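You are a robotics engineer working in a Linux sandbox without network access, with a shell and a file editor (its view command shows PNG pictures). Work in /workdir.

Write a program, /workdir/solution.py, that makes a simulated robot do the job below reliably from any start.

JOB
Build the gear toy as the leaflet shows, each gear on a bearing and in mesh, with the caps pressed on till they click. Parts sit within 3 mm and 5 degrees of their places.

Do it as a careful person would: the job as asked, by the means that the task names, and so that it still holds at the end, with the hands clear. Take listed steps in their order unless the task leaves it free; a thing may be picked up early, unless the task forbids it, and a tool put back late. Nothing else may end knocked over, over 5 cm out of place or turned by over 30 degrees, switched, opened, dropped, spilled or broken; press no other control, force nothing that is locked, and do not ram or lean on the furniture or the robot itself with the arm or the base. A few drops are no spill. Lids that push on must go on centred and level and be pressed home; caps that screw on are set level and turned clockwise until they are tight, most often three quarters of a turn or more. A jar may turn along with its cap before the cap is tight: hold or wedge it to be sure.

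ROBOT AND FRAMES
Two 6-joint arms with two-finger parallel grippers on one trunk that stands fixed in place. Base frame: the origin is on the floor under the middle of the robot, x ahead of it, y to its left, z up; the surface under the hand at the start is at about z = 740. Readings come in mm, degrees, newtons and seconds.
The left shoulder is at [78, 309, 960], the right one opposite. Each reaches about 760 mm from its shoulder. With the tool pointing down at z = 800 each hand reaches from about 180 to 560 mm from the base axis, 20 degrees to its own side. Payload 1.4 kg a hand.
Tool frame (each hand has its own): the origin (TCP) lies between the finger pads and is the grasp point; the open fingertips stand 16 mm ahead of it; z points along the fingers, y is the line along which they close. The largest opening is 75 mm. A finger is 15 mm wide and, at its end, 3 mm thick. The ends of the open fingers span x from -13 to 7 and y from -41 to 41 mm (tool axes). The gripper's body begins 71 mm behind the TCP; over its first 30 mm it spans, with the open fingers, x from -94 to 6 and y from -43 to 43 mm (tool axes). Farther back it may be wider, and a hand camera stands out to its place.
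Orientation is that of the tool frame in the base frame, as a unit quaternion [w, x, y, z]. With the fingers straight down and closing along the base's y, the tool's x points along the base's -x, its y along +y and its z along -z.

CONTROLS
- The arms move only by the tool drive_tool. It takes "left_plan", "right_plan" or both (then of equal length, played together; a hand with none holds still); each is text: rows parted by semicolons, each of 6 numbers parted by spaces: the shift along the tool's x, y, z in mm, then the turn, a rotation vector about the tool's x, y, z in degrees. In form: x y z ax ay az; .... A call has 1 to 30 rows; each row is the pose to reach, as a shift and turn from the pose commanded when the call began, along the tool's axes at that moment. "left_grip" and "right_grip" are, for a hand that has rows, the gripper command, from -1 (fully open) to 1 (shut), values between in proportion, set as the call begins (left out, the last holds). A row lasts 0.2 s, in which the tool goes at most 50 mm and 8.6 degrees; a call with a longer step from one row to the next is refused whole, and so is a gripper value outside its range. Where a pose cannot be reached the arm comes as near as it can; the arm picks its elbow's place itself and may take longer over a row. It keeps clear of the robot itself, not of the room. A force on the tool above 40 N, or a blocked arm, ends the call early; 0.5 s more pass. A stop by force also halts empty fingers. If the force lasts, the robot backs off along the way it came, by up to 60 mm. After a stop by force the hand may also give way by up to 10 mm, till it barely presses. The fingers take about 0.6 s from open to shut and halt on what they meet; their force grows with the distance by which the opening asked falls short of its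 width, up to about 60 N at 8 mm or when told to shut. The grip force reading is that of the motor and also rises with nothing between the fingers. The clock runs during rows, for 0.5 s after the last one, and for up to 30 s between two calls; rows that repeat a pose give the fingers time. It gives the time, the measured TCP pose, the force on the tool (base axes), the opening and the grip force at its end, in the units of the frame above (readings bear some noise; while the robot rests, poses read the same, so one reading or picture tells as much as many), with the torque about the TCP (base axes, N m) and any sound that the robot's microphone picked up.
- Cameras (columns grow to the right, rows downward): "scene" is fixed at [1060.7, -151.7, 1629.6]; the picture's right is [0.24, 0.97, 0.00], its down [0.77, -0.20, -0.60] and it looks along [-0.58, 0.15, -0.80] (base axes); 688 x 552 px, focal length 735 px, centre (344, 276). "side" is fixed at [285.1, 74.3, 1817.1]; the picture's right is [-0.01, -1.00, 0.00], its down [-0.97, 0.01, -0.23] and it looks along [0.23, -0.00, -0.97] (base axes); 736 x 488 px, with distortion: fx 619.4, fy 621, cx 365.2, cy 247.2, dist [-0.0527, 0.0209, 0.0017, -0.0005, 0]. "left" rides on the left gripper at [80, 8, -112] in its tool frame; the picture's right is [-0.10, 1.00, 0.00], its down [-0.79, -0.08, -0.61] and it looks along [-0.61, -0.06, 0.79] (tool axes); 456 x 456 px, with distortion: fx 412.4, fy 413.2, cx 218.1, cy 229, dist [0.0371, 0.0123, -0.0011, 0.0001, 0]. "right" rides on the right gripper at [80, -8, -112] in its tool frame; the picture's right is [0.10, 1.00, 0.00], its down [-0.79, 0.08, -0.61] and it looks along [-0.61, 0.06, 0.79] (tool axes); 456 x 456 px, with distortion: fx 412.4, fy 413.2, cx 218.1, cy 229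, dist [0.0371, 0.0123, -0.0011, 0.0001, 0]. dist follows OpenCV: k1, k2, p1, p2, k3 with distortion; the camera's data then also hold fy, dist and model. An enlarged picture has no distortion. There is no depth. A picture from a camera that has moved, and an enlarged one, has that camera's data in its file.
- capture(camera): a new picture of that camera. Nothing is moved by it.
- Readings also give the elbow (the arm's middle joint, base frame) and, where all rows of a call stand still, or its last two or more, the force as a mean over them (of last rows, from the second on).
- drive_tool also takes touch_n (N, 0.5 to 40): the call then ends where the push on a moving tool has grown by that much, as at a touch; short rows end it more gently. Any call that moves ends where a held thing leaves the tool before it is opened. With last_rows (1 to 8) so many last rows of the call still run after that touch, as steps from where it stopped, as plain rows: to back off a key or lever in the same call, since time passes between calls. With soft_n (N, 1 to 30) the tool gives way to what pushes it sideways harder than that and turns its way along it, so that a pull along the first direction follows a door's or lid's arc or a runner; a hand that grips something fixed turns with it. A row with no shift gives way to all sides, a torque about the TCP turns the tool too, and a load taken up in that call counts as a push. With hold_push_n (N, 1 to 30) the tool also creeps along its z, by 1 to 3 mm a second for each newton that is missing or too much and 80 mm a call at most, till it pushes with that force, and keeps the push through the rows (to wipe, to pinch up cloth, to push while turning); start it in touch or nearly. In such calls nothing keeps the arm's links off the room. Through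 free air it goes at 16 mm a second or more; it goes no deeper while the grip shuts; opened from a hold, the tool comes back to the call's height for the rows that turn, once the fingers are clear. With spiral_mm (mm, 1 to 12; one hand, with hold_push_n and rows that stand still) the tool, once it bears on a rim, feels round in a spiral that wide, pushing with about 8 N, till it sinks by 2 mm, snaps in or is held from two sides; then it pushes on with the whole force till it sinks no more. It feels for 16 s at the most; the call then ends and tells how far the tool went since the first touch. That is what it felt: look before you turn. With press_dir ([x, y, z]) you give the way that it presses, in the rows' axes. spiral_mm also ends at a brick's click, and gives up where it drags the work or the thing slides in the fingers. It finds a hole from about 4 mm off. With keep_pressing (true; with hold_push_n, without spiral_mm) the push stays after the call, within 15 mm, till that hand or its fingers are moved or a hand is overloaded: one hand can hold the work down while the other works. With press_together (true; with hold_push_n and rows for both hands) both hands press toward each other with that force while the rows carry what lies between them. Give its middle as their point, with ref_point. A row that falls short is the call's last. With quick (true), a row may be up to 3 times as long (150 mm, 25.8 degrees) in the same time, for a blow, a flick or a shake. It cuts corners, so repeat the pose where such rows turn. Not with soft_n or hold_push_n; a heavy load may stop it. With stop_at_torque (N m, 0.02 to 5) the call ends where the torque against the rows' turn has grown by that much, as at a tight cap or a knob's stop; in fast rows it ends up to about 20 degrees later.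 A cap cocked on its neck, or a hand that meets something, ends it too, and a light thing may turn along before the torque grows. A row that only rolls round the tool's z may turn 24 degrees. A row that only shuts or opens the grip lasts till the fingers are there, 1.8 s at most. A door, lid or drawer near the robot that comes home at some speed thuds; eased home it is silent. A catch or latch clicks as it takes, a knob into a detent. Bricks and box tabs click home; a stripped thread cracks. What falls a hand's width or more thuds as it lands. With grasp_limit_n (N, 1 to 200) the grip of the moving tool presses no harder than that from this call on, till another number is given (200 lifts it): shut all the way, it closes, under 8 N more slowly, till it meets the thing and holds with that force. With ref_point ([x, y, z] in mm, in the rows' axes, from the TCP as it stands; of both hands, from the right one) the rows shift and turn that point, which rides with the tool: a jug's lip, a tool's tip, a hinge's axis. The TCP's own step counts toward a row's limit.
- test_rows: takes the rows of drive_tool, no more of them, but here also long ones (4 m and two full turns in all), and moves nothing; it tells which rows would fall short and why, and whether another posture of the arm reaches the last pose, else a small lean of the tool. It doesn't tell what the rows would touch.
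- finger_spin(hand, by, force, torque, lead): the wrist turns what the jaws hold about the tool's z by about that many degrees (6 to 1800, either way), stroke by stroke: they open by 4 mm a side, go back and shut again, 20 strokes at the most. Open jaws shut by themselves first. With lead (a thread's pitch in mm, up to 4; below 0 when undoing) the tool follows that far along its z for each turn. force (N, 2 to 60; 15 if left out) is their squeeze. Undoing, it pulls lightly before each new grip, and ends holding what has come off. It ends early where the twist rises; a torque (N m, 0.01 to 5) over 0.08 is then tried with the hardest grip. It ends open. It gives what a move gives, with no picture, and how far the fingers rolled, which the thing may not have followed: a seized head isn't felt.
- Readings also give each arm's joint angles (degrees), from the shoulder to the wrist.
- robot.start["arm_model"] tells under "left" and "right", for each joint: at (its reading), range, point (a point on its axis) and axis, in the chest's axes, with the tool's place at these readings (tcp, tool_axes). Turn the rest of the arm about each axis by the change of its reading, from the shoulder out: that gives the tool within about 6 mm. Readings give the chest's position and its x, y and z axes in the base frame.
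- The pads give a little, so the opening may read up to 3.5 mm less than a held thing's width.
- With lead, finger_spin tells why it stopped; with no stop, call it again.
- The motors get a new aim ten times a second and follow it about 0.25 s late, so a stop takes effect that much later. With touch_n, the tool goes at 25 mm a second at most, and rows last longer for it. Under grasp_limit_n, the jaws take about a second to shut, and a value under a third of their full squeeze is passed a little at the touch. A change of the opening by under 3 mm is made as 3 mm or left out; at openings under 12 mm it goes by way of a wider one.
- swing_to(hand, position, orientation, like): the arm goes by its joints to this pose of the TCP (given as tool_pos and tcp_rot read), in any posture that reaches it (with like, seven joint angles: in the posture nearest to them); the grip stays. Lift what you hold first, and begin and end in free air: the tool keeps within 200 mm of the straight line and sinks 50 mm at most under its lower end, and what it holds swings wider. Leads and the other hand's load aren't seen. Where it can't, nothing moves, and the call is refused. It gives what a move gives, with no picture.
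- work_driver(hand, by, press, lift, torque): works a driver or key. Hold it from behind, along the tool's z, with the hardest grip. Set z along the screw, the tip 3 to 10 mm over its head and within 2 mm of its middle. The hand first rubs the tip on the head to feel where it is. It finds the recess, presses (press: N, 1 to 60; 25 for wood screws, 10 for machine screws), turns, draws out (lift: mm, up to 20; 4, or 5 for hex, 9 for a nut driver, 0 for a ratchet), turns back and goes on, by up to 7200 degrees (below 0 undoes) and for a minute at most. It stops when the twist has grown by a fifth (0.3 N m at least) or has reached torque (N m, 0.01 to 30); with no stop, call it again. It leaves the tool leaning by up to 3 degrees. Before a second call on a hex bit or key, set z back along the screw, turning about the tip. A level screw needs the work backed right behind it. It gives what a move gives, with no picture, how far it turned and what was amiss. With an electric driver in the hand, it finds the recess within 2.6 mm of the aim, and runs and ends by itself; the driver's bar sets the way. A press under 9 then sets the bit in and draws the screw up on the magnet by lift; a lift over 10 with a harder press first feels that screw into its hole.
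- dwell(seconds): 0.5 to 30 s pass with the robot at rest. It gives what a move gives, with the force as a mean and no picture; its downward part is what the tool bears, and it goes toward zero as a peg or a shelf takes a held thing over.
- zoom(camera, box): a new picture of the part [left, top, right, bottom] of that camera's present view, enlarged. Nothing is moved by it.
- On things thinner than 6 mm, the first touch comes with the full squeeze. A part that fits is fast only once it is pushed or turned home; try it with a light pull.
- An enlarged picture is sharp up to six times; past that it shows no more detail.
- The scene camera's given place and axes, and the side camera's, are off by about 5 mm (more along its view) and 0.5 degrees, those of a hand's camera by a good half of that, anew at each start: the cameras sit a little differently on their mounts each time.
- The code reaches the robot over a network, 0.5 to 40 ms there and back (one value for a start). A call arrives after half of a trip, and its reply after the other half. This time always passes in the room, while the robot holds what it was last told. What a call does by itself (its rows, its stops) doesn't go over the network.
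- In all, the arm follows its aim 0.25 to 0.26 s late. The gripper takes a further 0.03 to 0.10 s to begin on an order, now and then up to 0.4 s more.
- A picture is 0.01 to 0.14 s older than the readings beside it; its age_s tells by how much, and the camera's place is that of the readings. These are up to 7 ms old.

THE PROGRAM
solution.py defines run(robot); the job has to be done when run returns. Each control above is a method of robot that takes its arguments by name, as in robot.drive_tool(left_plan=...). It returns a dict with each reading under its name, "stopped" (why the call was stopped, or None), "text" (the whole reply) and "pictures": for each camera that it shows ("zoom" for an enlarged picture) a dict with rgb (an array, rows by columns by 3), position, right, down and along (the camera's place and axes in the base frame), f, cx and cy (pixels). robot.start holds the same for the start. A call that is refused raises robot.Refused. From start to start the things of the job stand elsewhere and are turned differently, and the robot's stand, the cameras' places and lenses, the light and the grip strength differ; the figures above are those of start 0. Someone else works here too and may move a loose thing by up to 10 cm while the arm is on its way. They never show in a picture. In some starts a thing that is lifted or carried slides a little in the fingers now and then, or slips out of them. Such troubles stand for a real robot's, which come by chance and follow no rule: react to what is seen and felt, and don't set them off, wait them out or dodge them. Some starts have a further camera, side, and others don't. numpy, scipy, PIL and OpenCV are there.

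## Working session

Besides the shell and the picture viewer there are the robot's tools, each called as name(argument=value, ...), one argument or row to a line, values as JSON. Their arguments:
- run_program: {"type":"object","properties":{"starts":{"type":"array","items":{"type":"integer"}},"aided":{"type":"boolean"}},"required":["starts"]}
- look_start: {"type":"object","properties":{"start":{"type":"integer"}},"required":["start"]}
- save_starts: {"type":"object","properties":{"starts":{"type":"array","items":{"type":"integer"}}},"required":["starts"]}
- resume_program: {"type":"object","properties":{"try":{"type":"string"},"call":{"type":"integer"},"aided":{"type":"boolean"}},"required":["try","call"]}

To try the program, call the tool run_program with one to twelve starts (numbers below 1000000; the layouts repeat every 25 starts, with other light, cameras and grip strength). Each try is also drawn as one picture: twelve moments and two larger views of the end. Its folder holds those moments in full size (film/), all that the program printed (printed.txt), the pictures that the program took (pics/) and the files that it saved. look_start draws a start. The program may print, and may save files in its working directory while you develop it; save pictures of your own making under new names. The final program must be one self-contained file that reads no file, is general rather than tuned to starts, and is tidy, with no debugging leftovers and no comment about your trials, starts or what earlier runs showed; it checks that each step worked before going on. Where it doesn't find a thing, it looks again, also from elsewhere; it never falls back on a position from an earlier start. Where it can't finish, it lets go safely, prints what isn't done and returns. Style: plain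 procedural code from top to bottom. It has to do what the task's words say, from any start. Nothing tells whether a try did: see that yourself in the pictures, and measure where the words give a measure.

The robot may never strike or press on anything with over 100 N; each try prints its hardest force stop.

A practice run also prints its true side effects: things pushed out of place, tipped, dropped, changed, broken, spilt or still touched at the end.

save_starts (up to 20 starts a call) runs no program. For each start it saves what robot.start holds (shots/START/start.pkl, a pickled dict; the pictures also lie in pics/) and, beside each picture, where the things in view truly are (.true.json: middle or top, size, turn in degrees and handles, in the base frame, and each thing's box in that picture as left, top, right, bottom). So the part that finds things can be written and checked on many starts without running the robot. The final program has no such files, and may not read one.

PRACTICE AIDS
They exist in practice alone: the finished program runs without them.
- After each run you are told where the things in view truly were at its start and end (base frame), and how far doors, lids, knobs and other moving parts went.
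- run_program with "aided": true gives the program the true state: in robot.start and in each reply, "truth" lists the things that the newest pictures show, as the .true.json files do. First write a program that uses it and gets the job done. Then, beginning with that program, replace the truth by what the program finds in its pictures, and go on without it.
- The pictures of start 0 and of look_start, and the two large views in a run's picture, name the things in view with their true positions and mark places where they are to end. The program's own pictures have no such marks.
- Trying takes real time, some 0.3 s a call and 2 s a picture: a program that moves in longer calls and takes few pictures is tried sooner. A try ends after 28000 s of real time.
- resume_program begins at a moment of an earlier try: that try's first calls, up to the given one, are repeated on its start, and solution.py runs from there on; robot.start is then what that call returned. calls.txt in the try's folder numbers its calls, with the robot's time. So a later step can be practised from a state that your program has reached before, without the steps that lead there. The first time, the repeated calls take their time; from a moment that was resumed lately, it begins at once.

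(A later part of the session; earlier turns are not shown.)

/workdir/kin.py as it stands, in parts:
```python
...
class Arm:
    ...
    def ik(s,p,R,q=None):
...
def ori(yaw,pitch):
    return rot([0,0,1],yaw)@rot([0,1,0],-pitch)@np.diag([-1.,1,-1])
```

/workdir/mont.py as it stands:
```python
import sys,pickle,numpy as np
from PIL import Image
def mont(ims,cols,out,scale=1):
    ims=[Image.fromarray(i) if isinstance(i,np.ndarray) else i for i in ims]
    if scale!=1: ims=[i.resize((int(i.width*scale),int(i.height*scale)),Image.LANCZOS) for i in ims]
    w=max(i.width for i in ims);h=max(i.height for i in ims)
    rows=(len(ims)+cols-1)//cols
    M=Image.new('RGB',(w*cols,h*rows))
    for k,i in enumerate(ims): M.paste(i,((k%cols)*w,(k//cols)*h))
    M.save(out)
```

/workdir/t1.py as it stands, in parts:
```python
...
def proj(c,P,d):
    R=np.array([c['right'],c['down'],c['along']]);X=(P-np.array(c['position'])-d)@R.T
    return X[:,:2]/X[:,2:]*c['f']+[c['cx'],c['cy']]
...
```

View /workdir/m1.png

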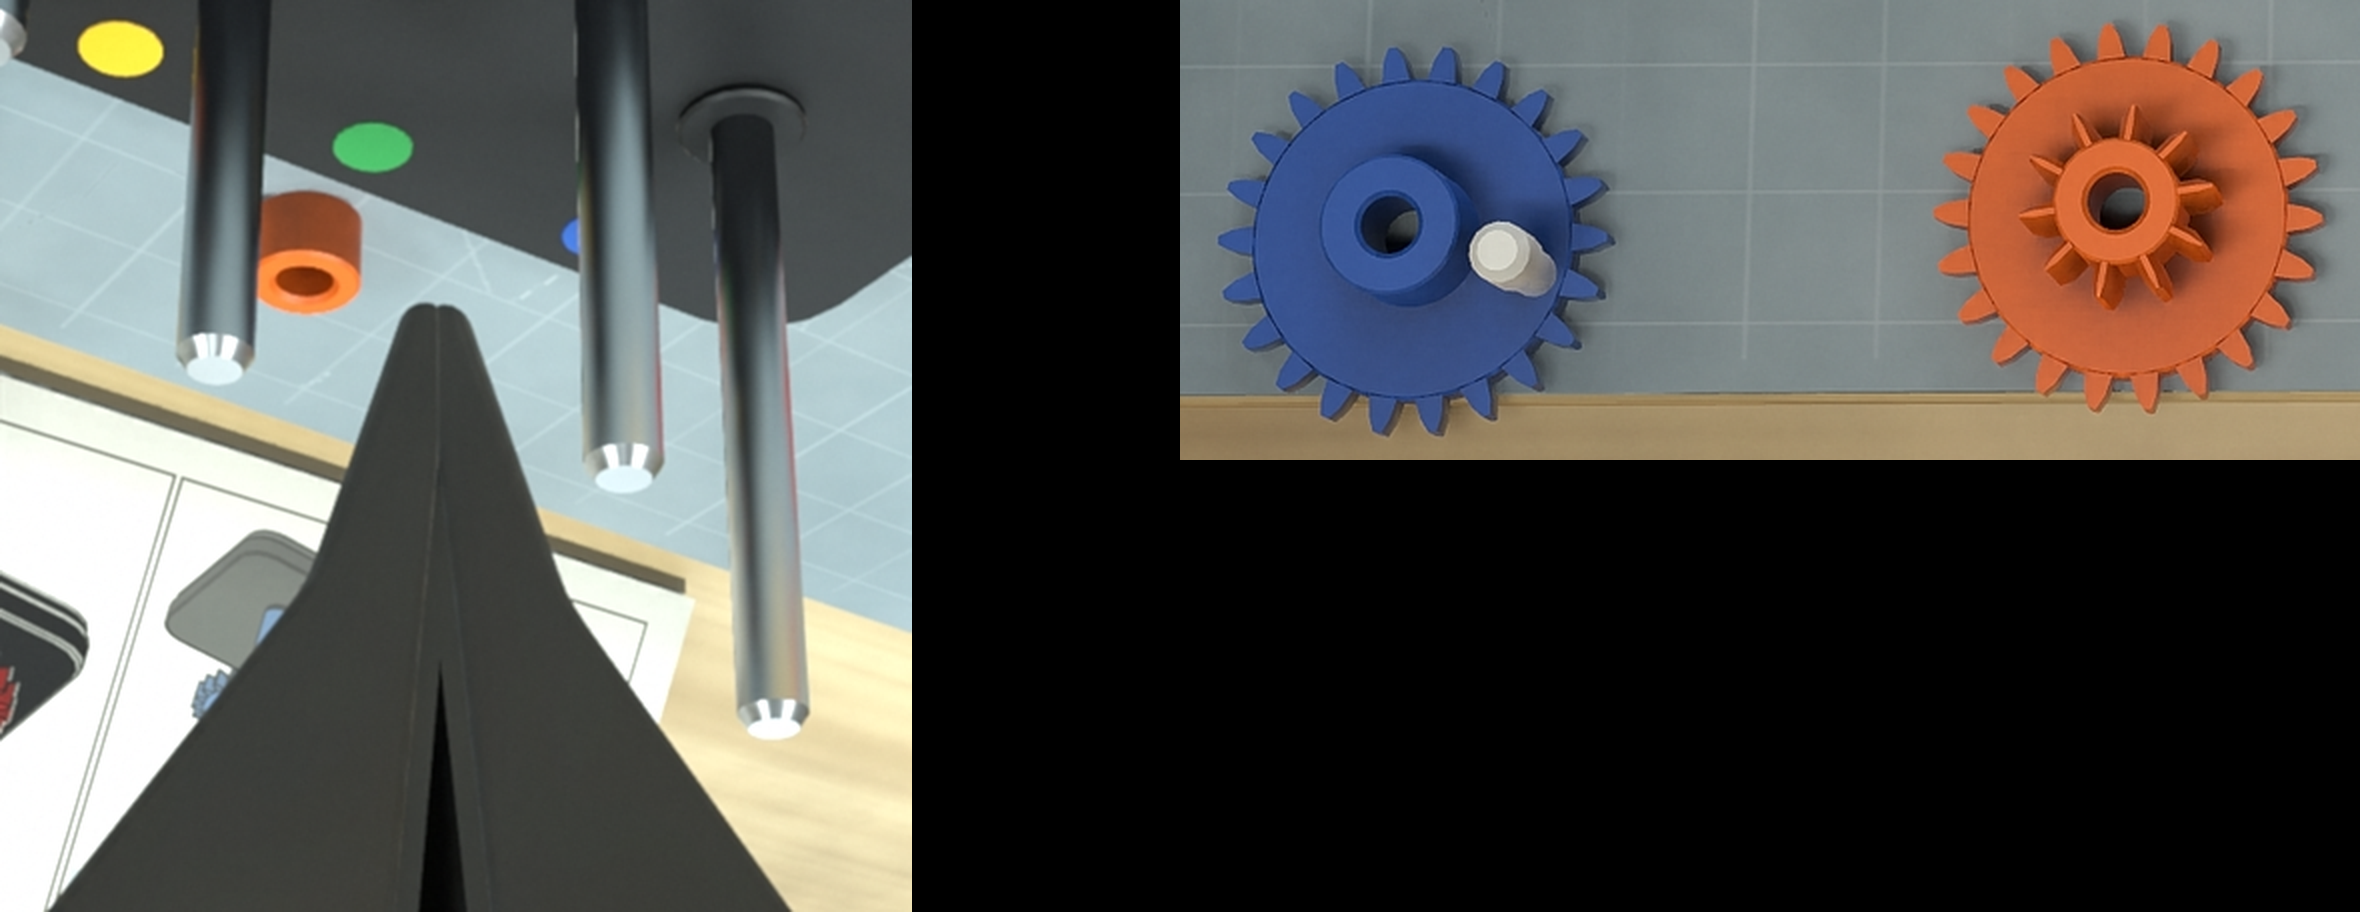

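```bash
cd /workdir
cat > t2.py <<'EOF'
from kin import *
np.set_printoptions(precision=2,suppress=True,linewidth=150)
s=pickle.load(open('shots/0/start.pkl','rb'));a=Arm(s,'right')
for run in ('0','25'):
    L=pickle.load(open(f'runs/004_start{run}/log.pkl','rb'))
    q=None;prev=None
    for l in L:
        if not l['tag'].startswith('small'): continue
        r=l['r'];R=Rot.from_quat(r['right_tcp_rot'],scalar_first=True).as_matrix()
        qc,_=a.ik(l['p'],l['R'],np.array(r['right_joint angles'])[J]);qm,_=a.ik(np.array(r['right_tool_pos']),R,qc)
        if prev is not None and run=='0': print('dcmd',qc-prev[0],'dmeas',qm-prev[1],'err',qm-qc)
        prev=qc,qm
    del L
EOF
python3 t2.py
```

```text
dcmd [-0.03  0.09 -0.14  0.05 -0.02 -0.03] dmeas [ 0.05  0.09  0.08  0.06 -0.06 -0.05] err [ 0.01 -0.22  0.06  0.21 -0.5  -0.46]
dcmd [-0.03  0.09 -0.14  0.05 -0.02 -0.03] dmeas [-0.08  0.19 -0.21  0.02 -0.01  0.04] err [-0.04 -0.12 -0.02  0.18 -0.49 -0.4 ]
dcmd [-0.06  0.19 -0.28  0.1  -0.03 -0.06] dmeas [-0.05  0.16 -0.03 -0.13 -0.03 -0.04] err [-0.02 -0.15  0.24 -0.05 -0.48 -0.38]
dcmd [-0.06  0.19 -0.28  0.1  -0.03 -0.06] dmeas [-0.03  0.04 -0.21  0.05  0.04  0.07] err [ 0.   -0.3   0.31 -0.09 -0.42 -0.26]
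dcmd [-0.13  0.38 -0.57  0.2  -0.06 -0.11] dmeas [-0.13  0.42 -0.33 -0.1  -0.04 -0.01] err [-0.   -0.25  0.55 -0.39 -0.39 -0.16]
dcmd [ 0.03 -0.09  0.14 -0.05  0.02  0.03] dmeas [-0.03  0.07 -0.2   0.13 -0.02 -0.03] err [-0.06 -0.09  0.21 -0.21 -0.42 -0.21]
dcmd [ 0.03 -0.09  0.14 -0.05  0.02  0.03] dmeas [ 0.11 -0.08  0.09 -0.11  0.05 -0.01] err [ 0.02 -0.08  0.16 -0.27 -0.38 -0.25]
dcmd [ 0.06 -0.19  0.29 -0.1   0.03  0.06] dmeas [ 0.16 -0.01  0.19  0.06  0.11  0.01] err [ 0.12  0.1   0.07 -0.11 -0.31 -0.29]
dcmd [ 0.06 -0.19  0.28 -0.1   0.03  0.05] dmeas [ 0.04 -0.22  0.42 -0.09 -0.    0.04] err [ 0.1   0.06  0.2  -0.1  -0.34 -0.3 ]
dcmd [ 0.13 -0.37  0.56 -0.19  0.06  0.11] dmeas [-0.08 -0.5   0.82 -0.2  -0.16 -0.  ] err [-0.11 -0.07  0.46 -0.11 -0.57 -0.42]
dcmd [ 0.13 -0.37  0.56 -0.19  0.06  0.11] dmeas [ 0.16 -0.29  0.27  0.15  0.16  0.11] err [-0.08  0.02  0.16  0.23 -0.47 -0.42]
dcmd [-0.13  0.37 -0.56  0.19 -0.06 -0.11] dmeas [-0.09  0.25 -0.63  0.12  0.03 -0.01] err [-0.04 -0.1   0.1   0.16 -0.38 -0.31]
dcmd [ 0.06  0.05 -0.07  0.02  0.03  0.05] dmeas [ 0.02  0.   -0.11 -0.12 -0.07 -0.07] err [-0.08 -0.15  0.06  0.02 -0.49 -0.43]
dcmd [ 0.06  0.05 -0.07  0.02  0.03  0.05] dmeas [ 0.04 -0.02  0.03 -0.01  0.02  0.03] err [-0.1  -0.22  0.16 -0.01 -0.5  -0.45]
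dcmd [ 0.12  0.1  -0.15  0.05  0.06  0.1 ] dmeas [ 0. -0.  0. -0.  0.  0.] err [-0.22 -0.32  0.31 -0.06 -0.56 -0.56]
dcmd [ 0.12  0.1  -0.15  0.05  0.06  0.1 ] dmeas [ 0.19  0.15 -0.24 -0.02  0.12  0.16] err [-0.15 -0.27  0.23 -0.14 -0.5  -0.5 ]
dcmd [ 0.24  0.2  -0.3   0.1   0.12  0.21] dmeas [ 0.28  0.27 -0.36 -0.05  0.16  0.21] err [-0.11 -0.2   0.17 -0.29 -0.46 -0.5 ]
dcmd [-0.06 -0.05  0.08 -0.02 -0.03 -0.05] dmeas [-0.04 -0.01  0.02 -0.   -0.02 -0.04] err [-0.09 -0.16  0.12 -0.27 -0.45 -0.49]
dcmd [-0.06 -0.05  0.08 -0.02 -0.03 -0.05] dmeas [-0.  0. -0.  0. -0.  0.] err [-0.03 -0.11  0.04 -0.25 -0.42 -0.43]
dcmd [-0.12 -0.1   0.15 -0.05 -0.06 -0.1 ] dmeas [-0.14  0.04  0.02  0.21  0.02  0.  ] err [-0.05  0.03 -0.09  0.01 -0.33 -0.33]
dcmd [-0.12 -0.1   0.15 -0.05 -0.06 -0.1 ] dmeas [-0.23 -0.06  0.51 -0.22 -0.1   0.05] err [-0.16  0.07  0.27 -0.16 -0.38 -0.17]
dcmd [-0.24 -0.2   0.3  -0.1  -0.12 -0.21] dmeas [-0.14 -0.13  0.15 -0.02 -0.07 -0.13] err [-0.06  0.13  0.12 -0.08 -0.33 -0.09]
dcmd [-0.24 -0.2   0.29 -0.09 -0.12 -0.21] dmeas [-0.15 -0.18  0.1   0.01  0.12  0.08] err [ 0.03  0.15 -0.07  0.02 -0.08  0.19]
dcmd [ 0.24  0.2  -0.29  0.09  0.12  0.21] dmeas [ 0.2   0.02  0.06  0.01  0.01 -0.06] err [-0.01 -0.03  0.28 -0.06 -0.19 -0.07]
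dcmd [-0.   -0.03 -0.07  0.1  -0.    0.  ] dmeas [ 0. -0.  0.  0.  0.  0.] err [-0.01  0.01  0.35 -0.16 -0.19 -0.07]
dcmd [-0.   -0.03 -0.07  0.1   0.   -0.  ] dmeas [ 0.04 -0.02 -0.05 -0.04  0.05  0.03] err [ 0.03  0.02  0.37 -0.3  -0.15 -0.05]
dcmd [-0.   -0.06 -0.14  0.2  -0.   -0.  ] dmeas [ 0.12 -0.04 -0.14  0.04 -0.02  0.13] err [ 0.15  0.05  0.37 -0.47 -0.17  0.08]
dcmd [ 0.   -0.06 -0.14  0.21 -0.   -0.  ] dmeas [-0.09 -0.08  0.01  0.04 -0.05 -0.1 ] err [ 0.07  0.03  0.52 -0.63 -0.22 -0.02]
dcmd [ 0.   -0.12 -0.29  0.41  0.    0.  ] dmeas [-0.01  0.02 -0.38  0.36 -0.   -0.01] err [ 0.06  0.17  0.43 -0.67 -0.22 -0.03]
dcmd [ 0.    0.03  0.07 -0.1   0.   -0.  ] dmeas [-0.  0. -0.  0. -0. -0.] err [ 0.06  0.14  0.35 -0.57 -0.22 -0.03]
dcmd [ 0.    0.03  0.07 -0.1   0.   -0.  ] dmeas [-0.11  0.03 -0.2   0.19 -0.02  0.04] err [-0.05  0.14  0.09 -0.28 -0.24  0.01]
dcmd [ 0.    0.06  0.14 -0.21  0.    0.  ] dmeas [-0.   -0.01 -0.01  0.02 -0.   -0.  ] err [-0.05  0.07 -0.07 -0.06 -0.24  0.01]
dcmd [-0.    0.06  0.14 -0.21 -0.    0.  ] dmeas [ 0.05 -0.13  0.41 -0.15  0.11  0.02] err [-0.   -0.12  0.2   0.   -0.14  0.03]
dcmd [-0.    0.13  0.28 -0.41 -0.   -0.  ] dmeas [ 0.04  0.12  0.06 -0.2  -0.12 -0.04] err [ 0.03 -0.13 -0.02  0.21 -0.25 -0.01]
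dcmd [ 0.    0.13  0.28 -0.41  0.   -0.  ] dmeas [-0.13  0.01  0.35 -0.47 -0.04 -0.12] err [-0.1  -0.25  0.05  0.15 -0.29 -0.13]
dcmd [ 0.   -0.13 -0.28  0.41  0.   -0.  ] dmeas [-0.04  0.01 -0.09  0.07  0.01  0.07] err [-0.14 -0.1   0.25 -0.19 -0.29 -0.06]
```

```bash
cd /workdir; cat > vis.py <<'EOF'
import numpy as np,cv2
from scipy.spatial.transform import Rotation
cv2.setNumThreads(1)
def turn(v): return Rotation.from_rotvec(np.radians(np.asarray(v,float))).as_matrix()
def turn_of(R): return np.degrees(Rotation.from_matrix(R).as_rotvec())
def pose(p=(0,0,0),R=None):
    T=np.eye(4);T[:3,3]=p
    if R is not None: T[:3,:3]=R
    return T
inv=np.linalg.inv
def apply(T,P): return np.asarray(P,float)@T[:3,:3].T+T[:3,3]
def unit(v): return v/np.maximum(np.linalg.norm(v,axis=-1,keepdims=True),1e-9)
def make_view(pic):
    R=Rotation.from_matrix(np.array([pic['right'],pic['down'],pic['along']],float).T).as_matrix()
    return dict(rgb=np.ascontiguousarray(pic['rgb']),T=pose(pic['position'],R),f=float(pic['f']),c=np.array([pic['cx'],pic['cy']],float)-0.5,fields={})
def project(view,P):
    X=(np.asarray(P,float)-view['T'][:3,3])@view['T'][:3,:3]
    return X[...,:2]/np.maximum(X[...,2:],1.0)*view['f']+view['c']
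def depth(view,P): return (np.asarray(P,float)-view['T'][:3,3])@view['T'][:3,2]
def ray(view,uv):
    uv=np.asarray(uv,float);d=(uv-view['c'])/view['f']
    return unit(np.concatenate([d,np.ones(d.shape[:-1]+(1,))],-1)@view['T'][:3,:3].T)
def field(view,blur):
    """two-channel edge field (double angle) and strength"""
    if blur not in view['fields']:
        if 'lab' not in view:
            view['lab']=cv2.cvtColor(view['rgb'].astype(np.float32)/255,cv2.COLOR_RGB2Lab)
        im=cv2.GaussianBlur(view['lab'],(0,0),blur)
        gx=cv2.Sobel(im,cv2.CV_32F,1,0,scale=1/8);gy=cv2.Sobel(im,cv2.CV_32F,0,1,scale=1/8)
        w=np.float32([[1,.6,.6]])
        xx,yy,xy=(cv2.transform(a,w) for a in (gx*gx,gy*gy,gx*gy))
        c,s=xx-yy,2*xy
        m=np.sqrt(np.hypot(c,s))+1e-6
        floor=max(2.0*float(np.percentile(m[::3,::3],30)),0.5/blur)
        view['fields'][blur]=np.dstack([c/m/floor,s/m/floor])
    return view['fields'][blur]
def lookup(im,uv):
    return cv2.remap(im,uv.astype(np.float32),None,cv2.INTER_LINEAR,borderMode=cv2.BORDER_CONSTANT)
def strength(view,blur,uv,n):
    """edge strength across n at uv (N,K,2)"""
    v=lookup(field(view,blur),uv)
    a=v[...,0]*(n[:,0]**2-n[:,1]**2)[:,None]+v[...,1]*(2*n[:,0]*n[:,1])[:,None]
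    return np.maximum(a,0)*np.maximum(a,0)/(np.hypot(v[...,0],v[...,1])+1e-6)
# shapes: dict(rings=[(x,y,r,z,w)], tubes=[(x,y,r,z0,z1,w)] (silhouettes), lines=[(p,q,w)], solids=[(x,y,r,z0,z1)], hulls=[planes])
def samples(shape,eye,step):
    P,D,W,K=[],[],[],[]
    for k,(x,y,r,z,w) in enumerate(shape.get('rings',())):
        n=int(np.clip(2*np.pi*r/step,10,100));a=(np.arange(n)+.5)*2*np.pi/n
        P.append(np.c_[x+r*np.cos(a),y+r*np.sin(a),np.full(n,z)]);D.append(np.c_[-np.sin(a),np.cos(a),np.zeros(n)]);W.append(np.full(n,w));K.append(np.full(n,k))
    lines=[(p,q,w,100+k) for k,(p,q,w) in enumerate(shape.get('lines',()))]
    for k,(x,y,r,z0,z1,w) in enumerate(shape.get('tubes',())):
        d=np.hypot(eye[0]-x,eye[1]-y)
        if d>1.5*r:
            for s in (-1,1):
                a=np.arctan2(eye[1]-y,eye[0]-x)+s*np.arccos(r/d);u,v=x+r*np.cos(a),y+r*np.sin(a)
                lines.append(((u,v,z0),(u,v,z1),w,50+k))
    if lines:
        p,q,w,k=(np.array([l[i] for l in lines],float) for i in range(4))
        L=np.linalg.norm(q-p,axis=1);n=np.clip(L/step,1,60).astype(int);i=np.repeat(np.arange(len(L)),n)
        t=(np.arange(n.sum())-np.repeat(np.cumsum(n)-n,n)+.5)/n[i]
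        P.append(p[i]+t[:,None]*(q-p)[i]);D.append(unit(q-p)[i]);W.append(w[i]*np.minimum(1,L[i]/step));K.append(k[i].astype(int))
    return np.concatenate(P),np.concatenate(D),np.concatenate(W),np.concatenate(K)
def hidden(shape,T,P,eye,grow):
    Ti=inv(T);P=apply(Ti,P);D=apply(Ti,eye)-P;out=np.zeros(len(P),bool)
    D=np.where(np.abs(D)<1e-6,1e-6,D)
    if len(shape.get('solids',())):
        x,y,r,z0,z1=np.array(shape['solids'],float).T[:,:,None]
        u,v=P[:,0]-x,P[:,1]-y;a=D[:,0]**2+D[:,1]**2;b=u*D[:,0]+v*D[:,1]
        disc=b*b-a*(u*u+v*v-(r+grow)**2);root=np.sqrt(np.maximum(disc,0))
        ta,tb=(z0-grow-P[:,2])/D[:,2],(z1+grow-P[:,2])/D[:,2]
        lo=np.maximum(np.maximum((-b-root)/a,np.minimum(ta,tb)),0);hi=np.minimum(np.minimum((-b+root)/a,np.maximum(ta,tb)),1)
        out|=((disc>0)&(lo<hi)).any(0)
    for H in shape.get('hulls',()):
        num=-(P@H[:,:3].T+H[:,3]-grow);den=D@H[:,:3].T;den=np.where(np.abs(den)<1e-9,1e-9,den);t=num/den
        out|=np.maximum(np.where(den<0,t,0).max(1),0)<np.where(den>0,t,1).min(1).clip(None,1)
    return out
def visible(view,shape,T,others,px=5.0):
    eye=view['T'][:3,3];dist=max(np.linalg.norm(T[:3,3]-eye),60)
    P,D,W,K=samples(shape,apply(inv(T),eye),px*dist/view['f'])
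    Q=apply(T,P);uv=project(view,Q);h,w=view['rgb'].shape[:2]
    ok=(depth(view,Q)>20)&(uv>3).all(1)&(uv[:,0]<w-4)&(uv[:,1]<h-4)
    ok&=np.linalg.norm(np.cross(D@T[:3,:3].T,unit(Q-eye)),axis=1)>0.15
    P,D,W,K,Q=P[ok],D[ok],W[ok],K[ok],Q[ok]
    ok=~hidden(shape,T,Q,eye,-0.12)
    for s,To,grow in others: ok&=~hidden(s,To,Q,eye,grow)
    return P[ok],D[ok],W[ok],K[ok]
def image_of(view,T,P,D):
    Q=apply(T,P);uv=project(view,Q);t=unit(project(view,Q+0.1*D@T[:3,:3].T)-uv)
    return Q,uv,np.c_[-t[:,1],t[:,0]]
def squash(g): return g*g/(g*g+4.0)
def edge_score(view,T,S,blur=0.9,slack=0.7):
    if len(S[0])<4: return 0.0
    _,uv,n=image_of(view,T,S[0],S[1]);s=np.array([-slack,0,slack,-3.5*blur,3.5*blur])
    g=strength(view,blur,uv[:,None]+s[None,:,None]*n[:,None],n)
    on=g[:,:3].max(1);off=g[:,3:].mean(1)
    return float(np.average(squash(on)*np.clip(1.5*(1-off/(on+1e-6)),0,1),weights=S[2]))
def shifts(view,T,S,reach,blur,count=3):
    _,uv,n=image_of(view,T,S[0],S[1]);F=field(view,blur);m=np.hypot(F[...,0],F[...,1])[...,None]+1e-6
    F=F/m*squash(m);reach=int(reach)
    F=cv2.copyMakeBorder(F,reach,reach,reach,reach,cv2.BORDER_CONSTANT)
    ij=np.round(uv).astype(int);lo=ij.min(0);hi=ij.max(0)+1
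    t=np.zeros((hi[1]-lo[1],hi[0]-lo[0],2),np.float32)
    np.add.at(t,(ij[:,1]-lo[1],ij[:,0]-lo[0]),np.c_[n[:,0]**2-n[:,1]**2,2*n[:,0]*n[:,1]]*(S[2]/S[2].sum())[:,None])
    sc=cv2.matchTemplate(np.ascontiguousarray(F[lo[1]:hi[1]+2*reach,lo[0]:hi[0]+2*reach]),t,cv2.TM_CCORR)
    peak=(sc==cv2.dilate(sc,np.ones((2*int(2*blur)+1,)*2,np.uint8)))
    y,x=np.nonzero(peak);o=np.argsort(-sc[y,x])[:count]
    return np.c_[x[o],y[o]]-reach
def nudged(T,x): return pose(T[:3,3]+x[:3],turn(x[3:])@T[:3,:3])
def offset(T,T0): return np.r_[T[:3,3]-T0[:3,3],turn_of(T[:3,:3]@T0[:3,:3].T)]
def match(view,T,S,width):
    Q,uv,n=image_of(view,T,S[0],S[1]);blur=0.9 if width<5 else 1.6
    s=np.arange(-np.ceil(width)-1,np.ceil(width)+1.5,1.0)
    g=strength(view,blur,uv[:,None]+s[None,:,None]*n[:,None],n)
    a,b,c=g[:,:-2],g[:,1:-1],g[:,2:]
    good=np.where((b>=a)&(b>c),np.sqrt(b)*squash(b)*np.exp(-2*(s[1:-1]/width)**2),0)
    k=good.argmax(1);i=np.arange(len(k));a,b,c=a[i,k],b[i,k],c[i,k]
    e=s[1:-1][k]+0.5*(a-c)/np.minimum(a-2*b+c,-1e-6)
    w=np.where(good[i,k]>0,S[2]*squash(b),0)
    X=(Q-view['T'][:3,3])@view['T'][:3,:3]
    G=np.c_[n,-(n*X[:,:2]).sum(1)/X[:,2]]*(view['f']/X[:,2:])@view['T'][:3,:3].T
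    return np.where(w>0,e,0),w,np.c_[G,np.radians(np.cross(Q-T[:3,3],G))]
def refine(views,shape,T,T0,info0,others=(),widths=(10,7,5,3,2.5,2),px=5.0):
    for width in widths:
        S=[visible(v,shape,T,others,px) for v in views]
        M=[match(v,T,s,width) for v,s in zip(views,S) if len(s[0])>3]
        if not M: return T,0.0,info0
        e,w,J=(np.concatenate([m[i] for m in M]) for i in range(3))
        x=np.zeros(6);x0=offset(T0,T)
        for scale in (width/2,width/3,width/4,width/4):
            wr=w/(1+((e-J@x)/scale)**2)**2/max(width/2,1)**2
            info=J.T@(J*wr[:,None])+info0
            x=np.linalg.solve(info,J.T@(wr*e)+info0@x0)
        T=nudged(T,x)
    n=np.array([s[2].sum() for s in S])
    return T,float(np.array([edge_score(v,T,s) for v,s in zip(views,S)])@n/max(n.sum(),1e-6)),info
def draw(view,shape,T,others=(),im=None,col=(255,0,255),k=2):
    if im is None: im=cv2.resize(view['rgb'],None,fx=k,fy=k,interpolation=cv2.INTER_CUBIC)
    S=visible(view,shape,T,others,3)
    for u in project(view,apply(T,S[0])): cv2.circle(im,tuple(np.round((u+.5)*k-.5).astype(int).tolist()),0 if k<2 else 1,col,-1)
    return im
EOF
cat > t3.py <<'EOF'
from vis import *
from mont import *
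from scipy.spatial import ConvexHull
def base_shape(g):
    sh=dict(rings=[],tubes=[],lines=[],solids=[],hulls=[])
    for i in range(5):
        x,y,h=(i-2)*g['dx'],g['dy']*(1 if i%2 else -1),g['h0']+i*g['dh']
        sh['rings']+=[(x,g['doty'],g['dotr'],g['top']+0.1,1.5),(x,y,g['tipr'],h,1.5),(x,y,g['r'],h-g['ch'],1),(x,y,g['colr'],g['top']+g['colh'],.5)]
        sh['tubes'].append((x,y,g['r'],g['top']+g['colh'],h-g['ch'],1));sh['solids'].append((x,y,g['r'],g['top'],h-g['ch']))
        sh['solids'].append((x,y,g['tipr'],g['top'],h))
    a,b,c=g['a'],g['b'],g['c'];O=[]
    for k,(sx,sy) in enumerate([(1,1),(-1,1),(-1,-1),(1,-1)]):
        for t in np.radians(k*90+np.linspace(0,90,5)): O.append((sx*(a-c)+c*np.cos(t),sy*(b-c)+c*np.sin(t)))
    for z in (g['bot'],g['top']-g['bev']):
        for i in range(20): sh['lines'].append((O[i]+(z,),O[(i+1)%20]+(z,),1))
    sh['hulls'].append(np.unique(ConvexHull([o+(z,) for o in O for z in (g['bot'],g['top']-g['bev'])]).equations.round(5),axis=0))
    return sh
G=dict(dx=35.5,dy=10.25,h0=52.6,dh=11.35,doty=-40,dotr=5,top=16,bot=2,tipr=2.7,r=4,ch=2.5,colr=7.5,colh=1,a=108,b=48,c=12,bev=0.3)
def fingers(v):
    pass
def find(v,sh,T0,others=()):
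    eye=v['T'][:3,3];d=T0[:3,3]-eye
    A=np.zeros((6,6));A[:3,:3]=np.eye(3);A[3:,3:]=np.eye(3);A[:3,3:]=np.radians(np.cross(np.eye(3),d).T)
    info=inv(A@np.diag([10,10,10,4,4,4.])**2@A.T)
    S=visible(v,sh,T0,others);best=None
    if len(S[0])<20: return T0,0,info
    for s in shifts(v,T0,S,0.13*v['f'],3.0):
        u=project(v,T0[:3,3]);R=turn(np.degrees(np.cross(ray(v,u),ray(v,u+s))))
        T=pose(eye+R@d,R@T0[:3,:3])
        r=refine([v],sh,T,T0,info,others,(16,12,10,7,5,3,2.5,2))
        if best is None or r[1]>best[1]: best=r
    return best
if __name__=='__main__':
    import time
    L=pickle.load(open('runs/004_start25/log.pkl','rb'));sh=base_shape(G);T0=pose([560,-14,749],turn([0,0,91]));ims=[]
    for l in [l for l in L if l['tag']=='far'][::6]:
        v=make_view(l['pics'][0]);t=time.time();T,sc,_=find(v,sh,T0);print(round(sc,2),offset(T,T0).round(1),time.time()-t)
        v=make_view(l['pics'][1]);T,sc,_=refine([v],sh,T,T,np.eye(6)*.1);print('   ',round(sc,2),offset(T,T0).round(1))
        ims.append(draw(v,sh,T))
    mont(ims[:6],3,'m1.png',0.75)
EOF
python3 t3.py
```

```text
0.57 [ 6.  -7.8 -0.4 -1.8  0.3  1.5] 0.2370290756225586
    0.62 [ 8.6 -7.8 -2.6 -2.1 -0.4  1.3]
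0.59 [ 5.6 -2.8 -9.4 -1.5 -0.5  1.9] 0.08166956901550293
    0.69 [ 4.6 -3.5 -9.2 -1.2 -1.2  2.2]
0.67 [ 1.9 -2.3 -6.4 -2.3  0.6  1.5] 0.08342838287353516
    0.65 [ 1.8 -1.8 -7.  -2.2  0.9  1.6]
0.66 [  2.4   4.6 -20.4  -1.8   0.    1.6] 0.07748270034790039
    0.63 [  1.    1.4 -19.9  -2.   -0.7   1.3]
0.63 [  2.9 -13.7  16.5  -2.5  -1.5   0.9] 0.08159637451171875
    0.6 [  1.8 -13.2  16.7  -2.4  -2.4   1. ]
0.61 [ 7.  -1.2  7.9 -0.8 -3.4  0.4] 0.08143448829650879
    0.61 [ 5.7  3.   8.9 -0.6 -3.7  0.5]
0.58 [ 9.1 -0.4 13.5 -0.4 -2.5  0.4] 0.08167600631713867
    0.64 [ 8.3  1.9 13.6 -0.6 -3.4  0.2]
0.58 [ 5.1  4.7 11.4 -1.  -2.7  0.6] 0.08621931076049805
    0.65 [ 4.5  7.5 12.8 -0.8 -2.6  0.6]
```

View /workdir/m1.png

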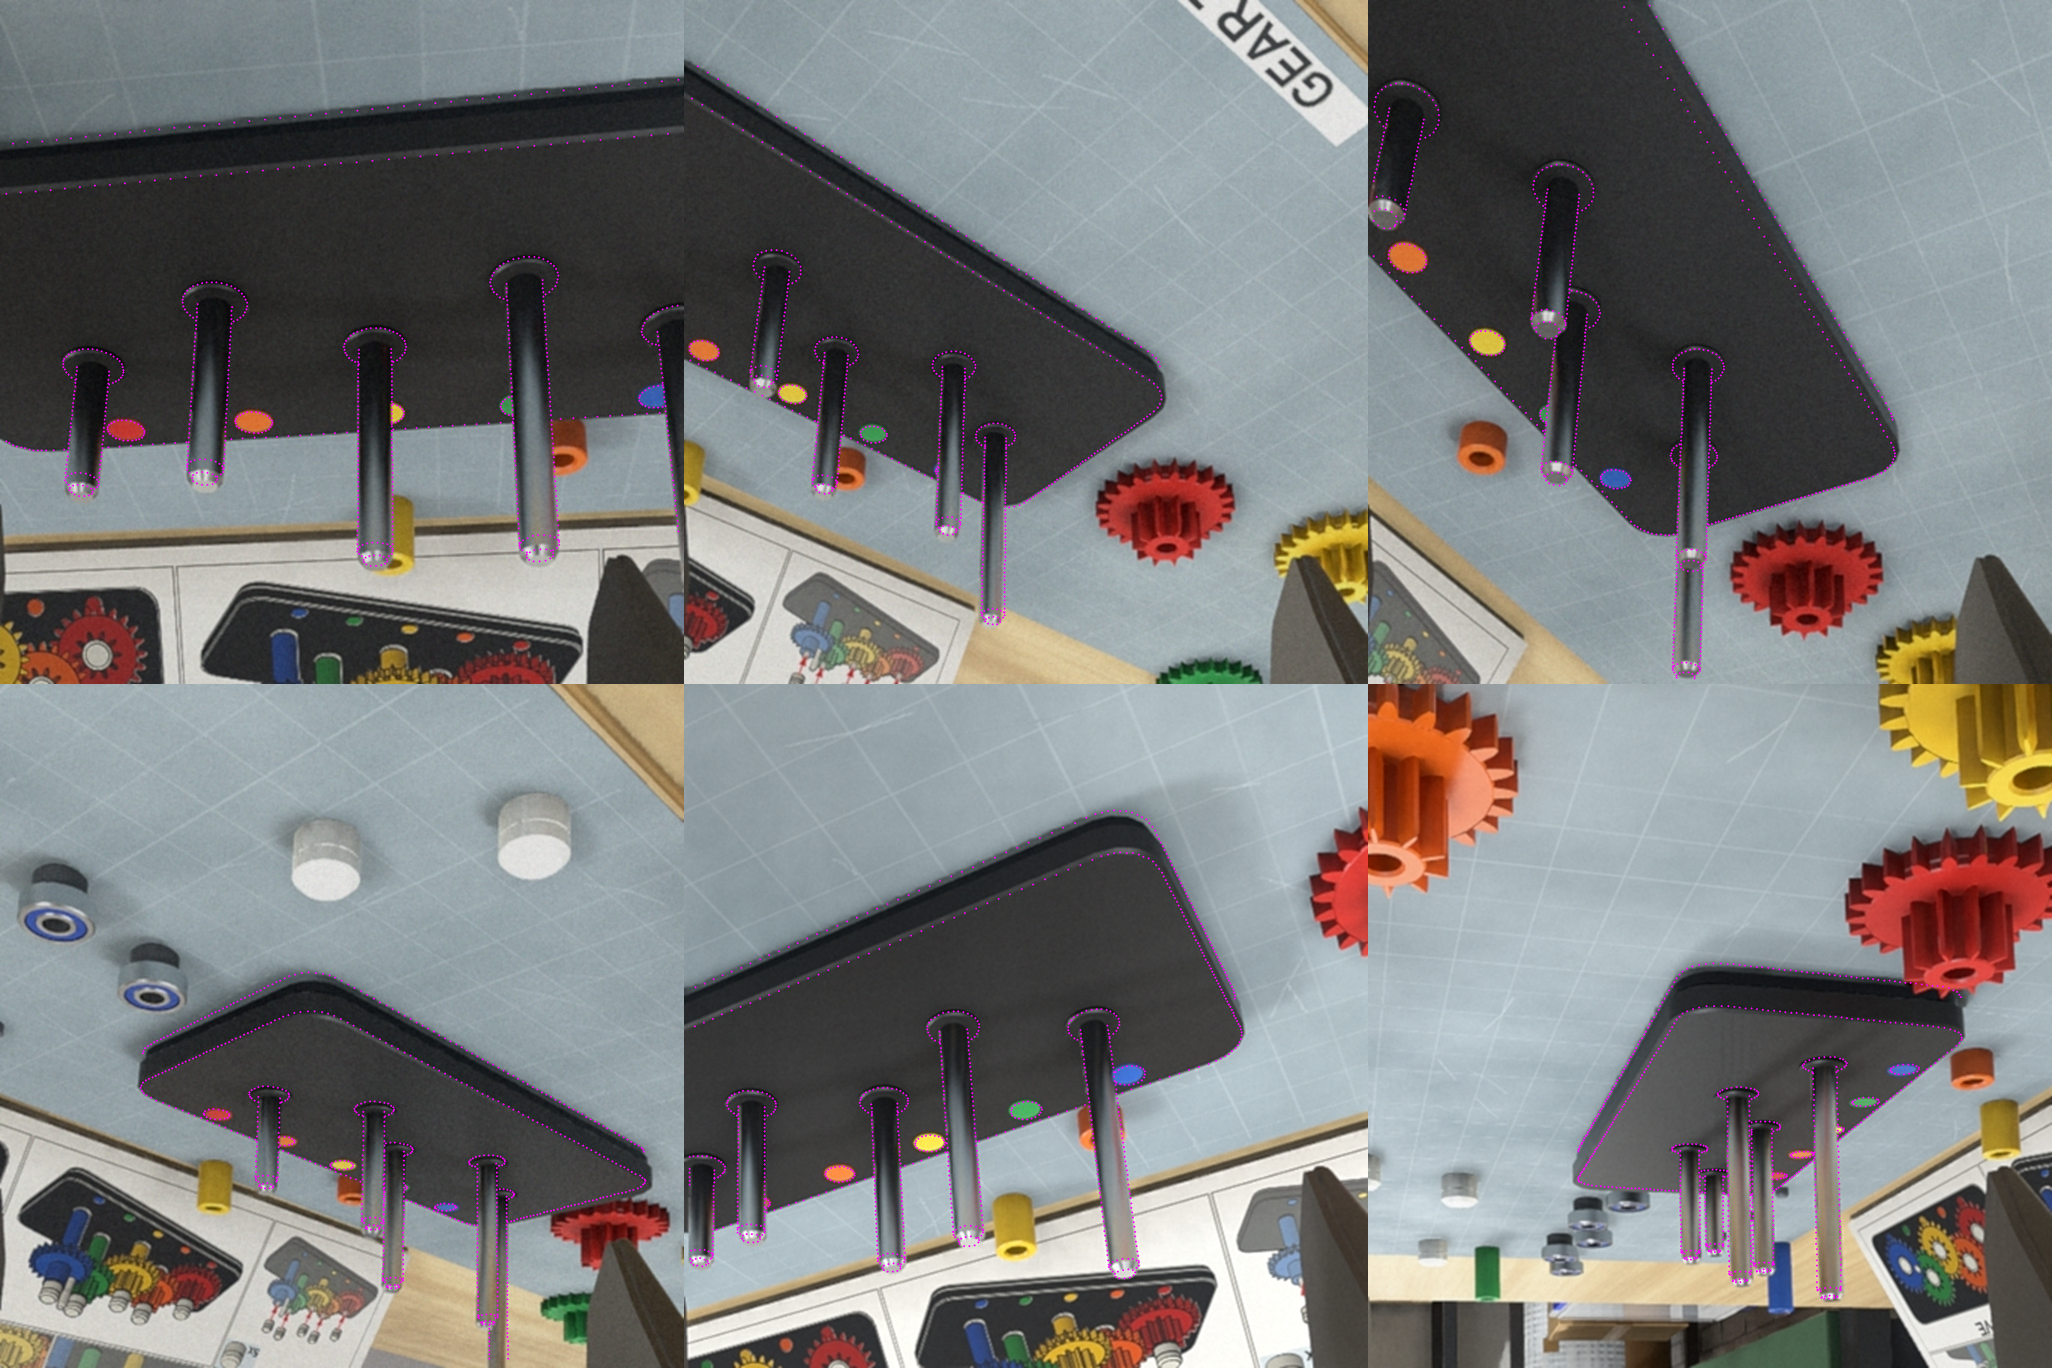

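```bash
cd /workdir; cat > bundle.py <<'EOF'
from vis import *
import vis
def bundle(fn,g,free,obs,iters=(3,2.5,2,2,2),prior=0.02,verbose=True):
    """obs: list of [views,T,others]; refines g (dict) and each T"""
    g=dict(g)
    for width in iters:
        sh=fn(g);shs=[fn({**g,k:g[k]+1e-4}) for k in free];n=len(free)
        H=np.eye(n)*prior;b=np.zeros(n);E=[];store=[]
        for o in obs:
            views,T,others=o[:3]
            T,sc,_=refine(views,sh,T,T,np.eye(6)*1e-3,others,(width,width));o[1]=T
            Js,es,ws=[],[],[]
            for v in views:
                eye=apply(inv(T),v['T'][:3,3]);step=5*max(np.linalg.norm(T[:3,3]-v['T'][:3,3]),60)/v['f']
                A=samples(sh,eye,step);S=visible(v,sh,T,others)
                if len(S[0])<4: continue
                key={tuple(p):i for i,p in enumerate(A[0])};idx=[key[tuple(p)] for p in S[0]]
                e,w,J=match(v,T,S,width);Jg=[]
                for s2 in shs:
                    B=samples(s2,eye,step)[0]
                    Jg.append((((B[idx]-S[0])/1e-4)@T[:3,:3].T*J[:,:3]).sum(1) if len(B)==len(A[0]) else np.zeros(len(e)))
                Js.append(np.c_[np.array(Jg).T,J]);es.append(e);ws.append(w/(1+(e/(width/3))**2)**2)
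            if not Js: continue
            J,e,w=np.concatenate(Js),np.concatenate(es),np.concatenate(ws)
            M=J.T@(J*w[:,None]);r=J.T@(w*e);Mi=inv(M[n:,n:]+np.eye(6)*1e-3)
            H+=M[:n,:n]-M[:n,n:]@Mi@M[n:,:n];b+=r[:n]-M[:n,n:]@Mi@r[n:];E.append(sc)
        d=np.linalg.solve(H,b)
        for k,x in zip(free,d): g[k]=float(g[k]+np.clip(1.3*x,-.7,.7))
        if verbose: print(round(np.mean(E),3),{k:round(g[k],2) for k in free})
    return g
EOF
cat > t4.py <<'EOF'
from t3 import *
from bundle import bundle
T0=pose([560,-14,749],turn([0,0,91]));obs=[];sh=base_shape(G)
for run in ('0','25'):
    L=pickle.load(open(f'runs/004_start{run}/log.pkl','rb'))
    for l in [l for l in L if l['tag']=='far'][::2]:
        v=make_view(l['pics'][0]);T,sc,_=find(v,sh,T0)
        if sc<.5: continue
        v2=make_view(l['pics'][1]);v2['T']=v['T']
        obs.append([[v,v2],T,()])
    del L
print(len(obs))
g=bundle(base_shape,G,[k for k in G if k not in('dx','top')],obs,iters=(3,3,3,3,2.5,2.5,2,2,2,2,2,2))
ims=[draw(o[0][1],base_shape(g),o[1],k=3) for o in (obs[0],obs[15])]
mont([i[300:1300] for i in ims],2,'m1.png',0.75)
EOF
python3 t4.py | cut -c1-260
```

```text
44
0.622 {'dy': 10.25, 'h0': 53.22, 'dh': 11.25, 'doty': -39.77, 'dotr': 5.2, 'bot': 2.64, 'tipr': 2.69, 'r': 3.91, 'ch': 2.24, 'colr': 7.51, 'colh': 1.11, 'a': 108.48, 'b': 48.45, 'c': 12.7, 'bev': 0.07}
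0.641 {'dy': 10.24, 'h0': 53.6, 'dh': 11.12, 'doty': -39.7, 'dotr': 5.24, 'bot': 2.93, 'tipr': 2.66, 'r': 3.86, 'ch': 2.13, 'colr': 7.58, 'colh': 0.95, 'a': 108.74, 'b': 48.66, 'c': 13.05, 'bev': 0.17}
0.652 {'dy': 10.23, 'h0': 53.86, 'dh': 11.03, 'doty': -39.67, 'dotr': 5.24, 'bot': 3.18, 'tipr': 2.64, 'r': 3.84, 'ch': 2.11, 'colr': 7.69, 'colh': 0.85, 'a': 108.94, 'b': 48.78, 'c': 13.26, 'bev': 0.28}
0.658 {'dy': 10.22, 'h0': 53.99, 'dh': 11.0, 'doty': -39.66, 'dotr': 5.25, 'bot': 3.37, 'tipr': 2.62, 'r': 3.83, 'ch': 2.13, 'colr': 7.81, 'colh': 0.86, 'a': 109.06, 'b': 48.87, 'c': 13.39, 'bev': 0.37}
0.662 {'dy': 10.22, 'h0': 54.05, 'dh': 10.99, 'doty': -39.66, 'dotr': 5.25, 'bot': 3.47, 'tipr': 2.61, 'r': 3.83, 'ch': 2.16, 'colr': 7.91, 'colh': 0.93, 'a': 109.13, 'b': 48.91, 'c': 13.44, 'bev': 0.4}
0.663 {'dy': 10.22, 'h0': 54.07, 'dh': 10.99, 'doty': -39.65, 'dotr': 5.25, 'bot': 3.53, 'tipr': 2.6, 'r': 3.83, 'ch': 2.16, 'colr': 8.0, 'colh': 0.98, 'a': 109.17, 'b': 48.93, 'c': 13.47, 'bev': 0.43}
0.663 {'dy': 10.22, 'h0': 54.08, 'dh': 10.99, 'doty': -39.66, 'dotr': 5.25, 'bot': 3.55, 'tipr': 2.59, 'r': 3.83, 'ch': 2.17, 'colr': 8.06, 'colh': 1.03, 'a': 109.19, 'b': 48.93, 'c': 13.47, 'bev': 0.43}
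0.663 {'dy': 10.22, 'h0': 54.09, 'dh': 10.99, 'doty': -39.65, 'dotr': 5.25, 'bot': 3.55, 'tipr': 2.59, 'r': 3.84, 'ch': 2.18, 'colr': 8.11, 'colh': 1.07, 'a': 109.21, 'b': 48.93, 'c': 13.47, 'bev': 0.43}
0.662 {'dy': 10.22, 'h0': 54.1, 'dh': 10.99, 'doty': -39.65, 'dotr': 5.25, 'bot': 3.56, 'tipr': 2.59, 'r': 3.84, 'ch': 2.18, 'colr': 8.14, 'colh': 1.1, 'a': 109.22, 'b': 48.92, 'c': 13.48, 'bev': 0.43}
0.662 {'dy': 10.22, 'h0': 54.1, 'dh': 10.99, 'doty': -39.65, 'dotr': 5.25, 'bot': 3.56, 'tipr': 2.59, 'r': 3.84, 'ch': 2.18, 'colr': 8.16, 'colh': 1.13, 'a': 109.23, 'b': 48.92, 'c': 13.48, 'bev': 0.43}
0.662 {'dy': 10.22, 'h0': 54.1, 'dh': 10.99, 'doty': -39.65, 'dotr': 5.25, 'bot': 3.56, 'tipr': 2.58, 'r': 3.84, 'ch': 2.18, 'colr': 8.18, 'colh': 1.14, 'a': 109.23, 'b': 48.92, 'c': 13.49, 'bev': 0.44}
0.662 {'dy': 10.22, 'h0': 54.1, 'dh': 10.99, 'doty': -39.64, 'dotr': 5.25, 'bot': 3.56, 'tipr': 2.58, 'r': 3.84, 'ch': 2.18, 'colr': 8.2, 'colh': 1.16, 'a': 109.24, 'b': 48.91, 'c': 13.5, 'bev': 0.44}
```

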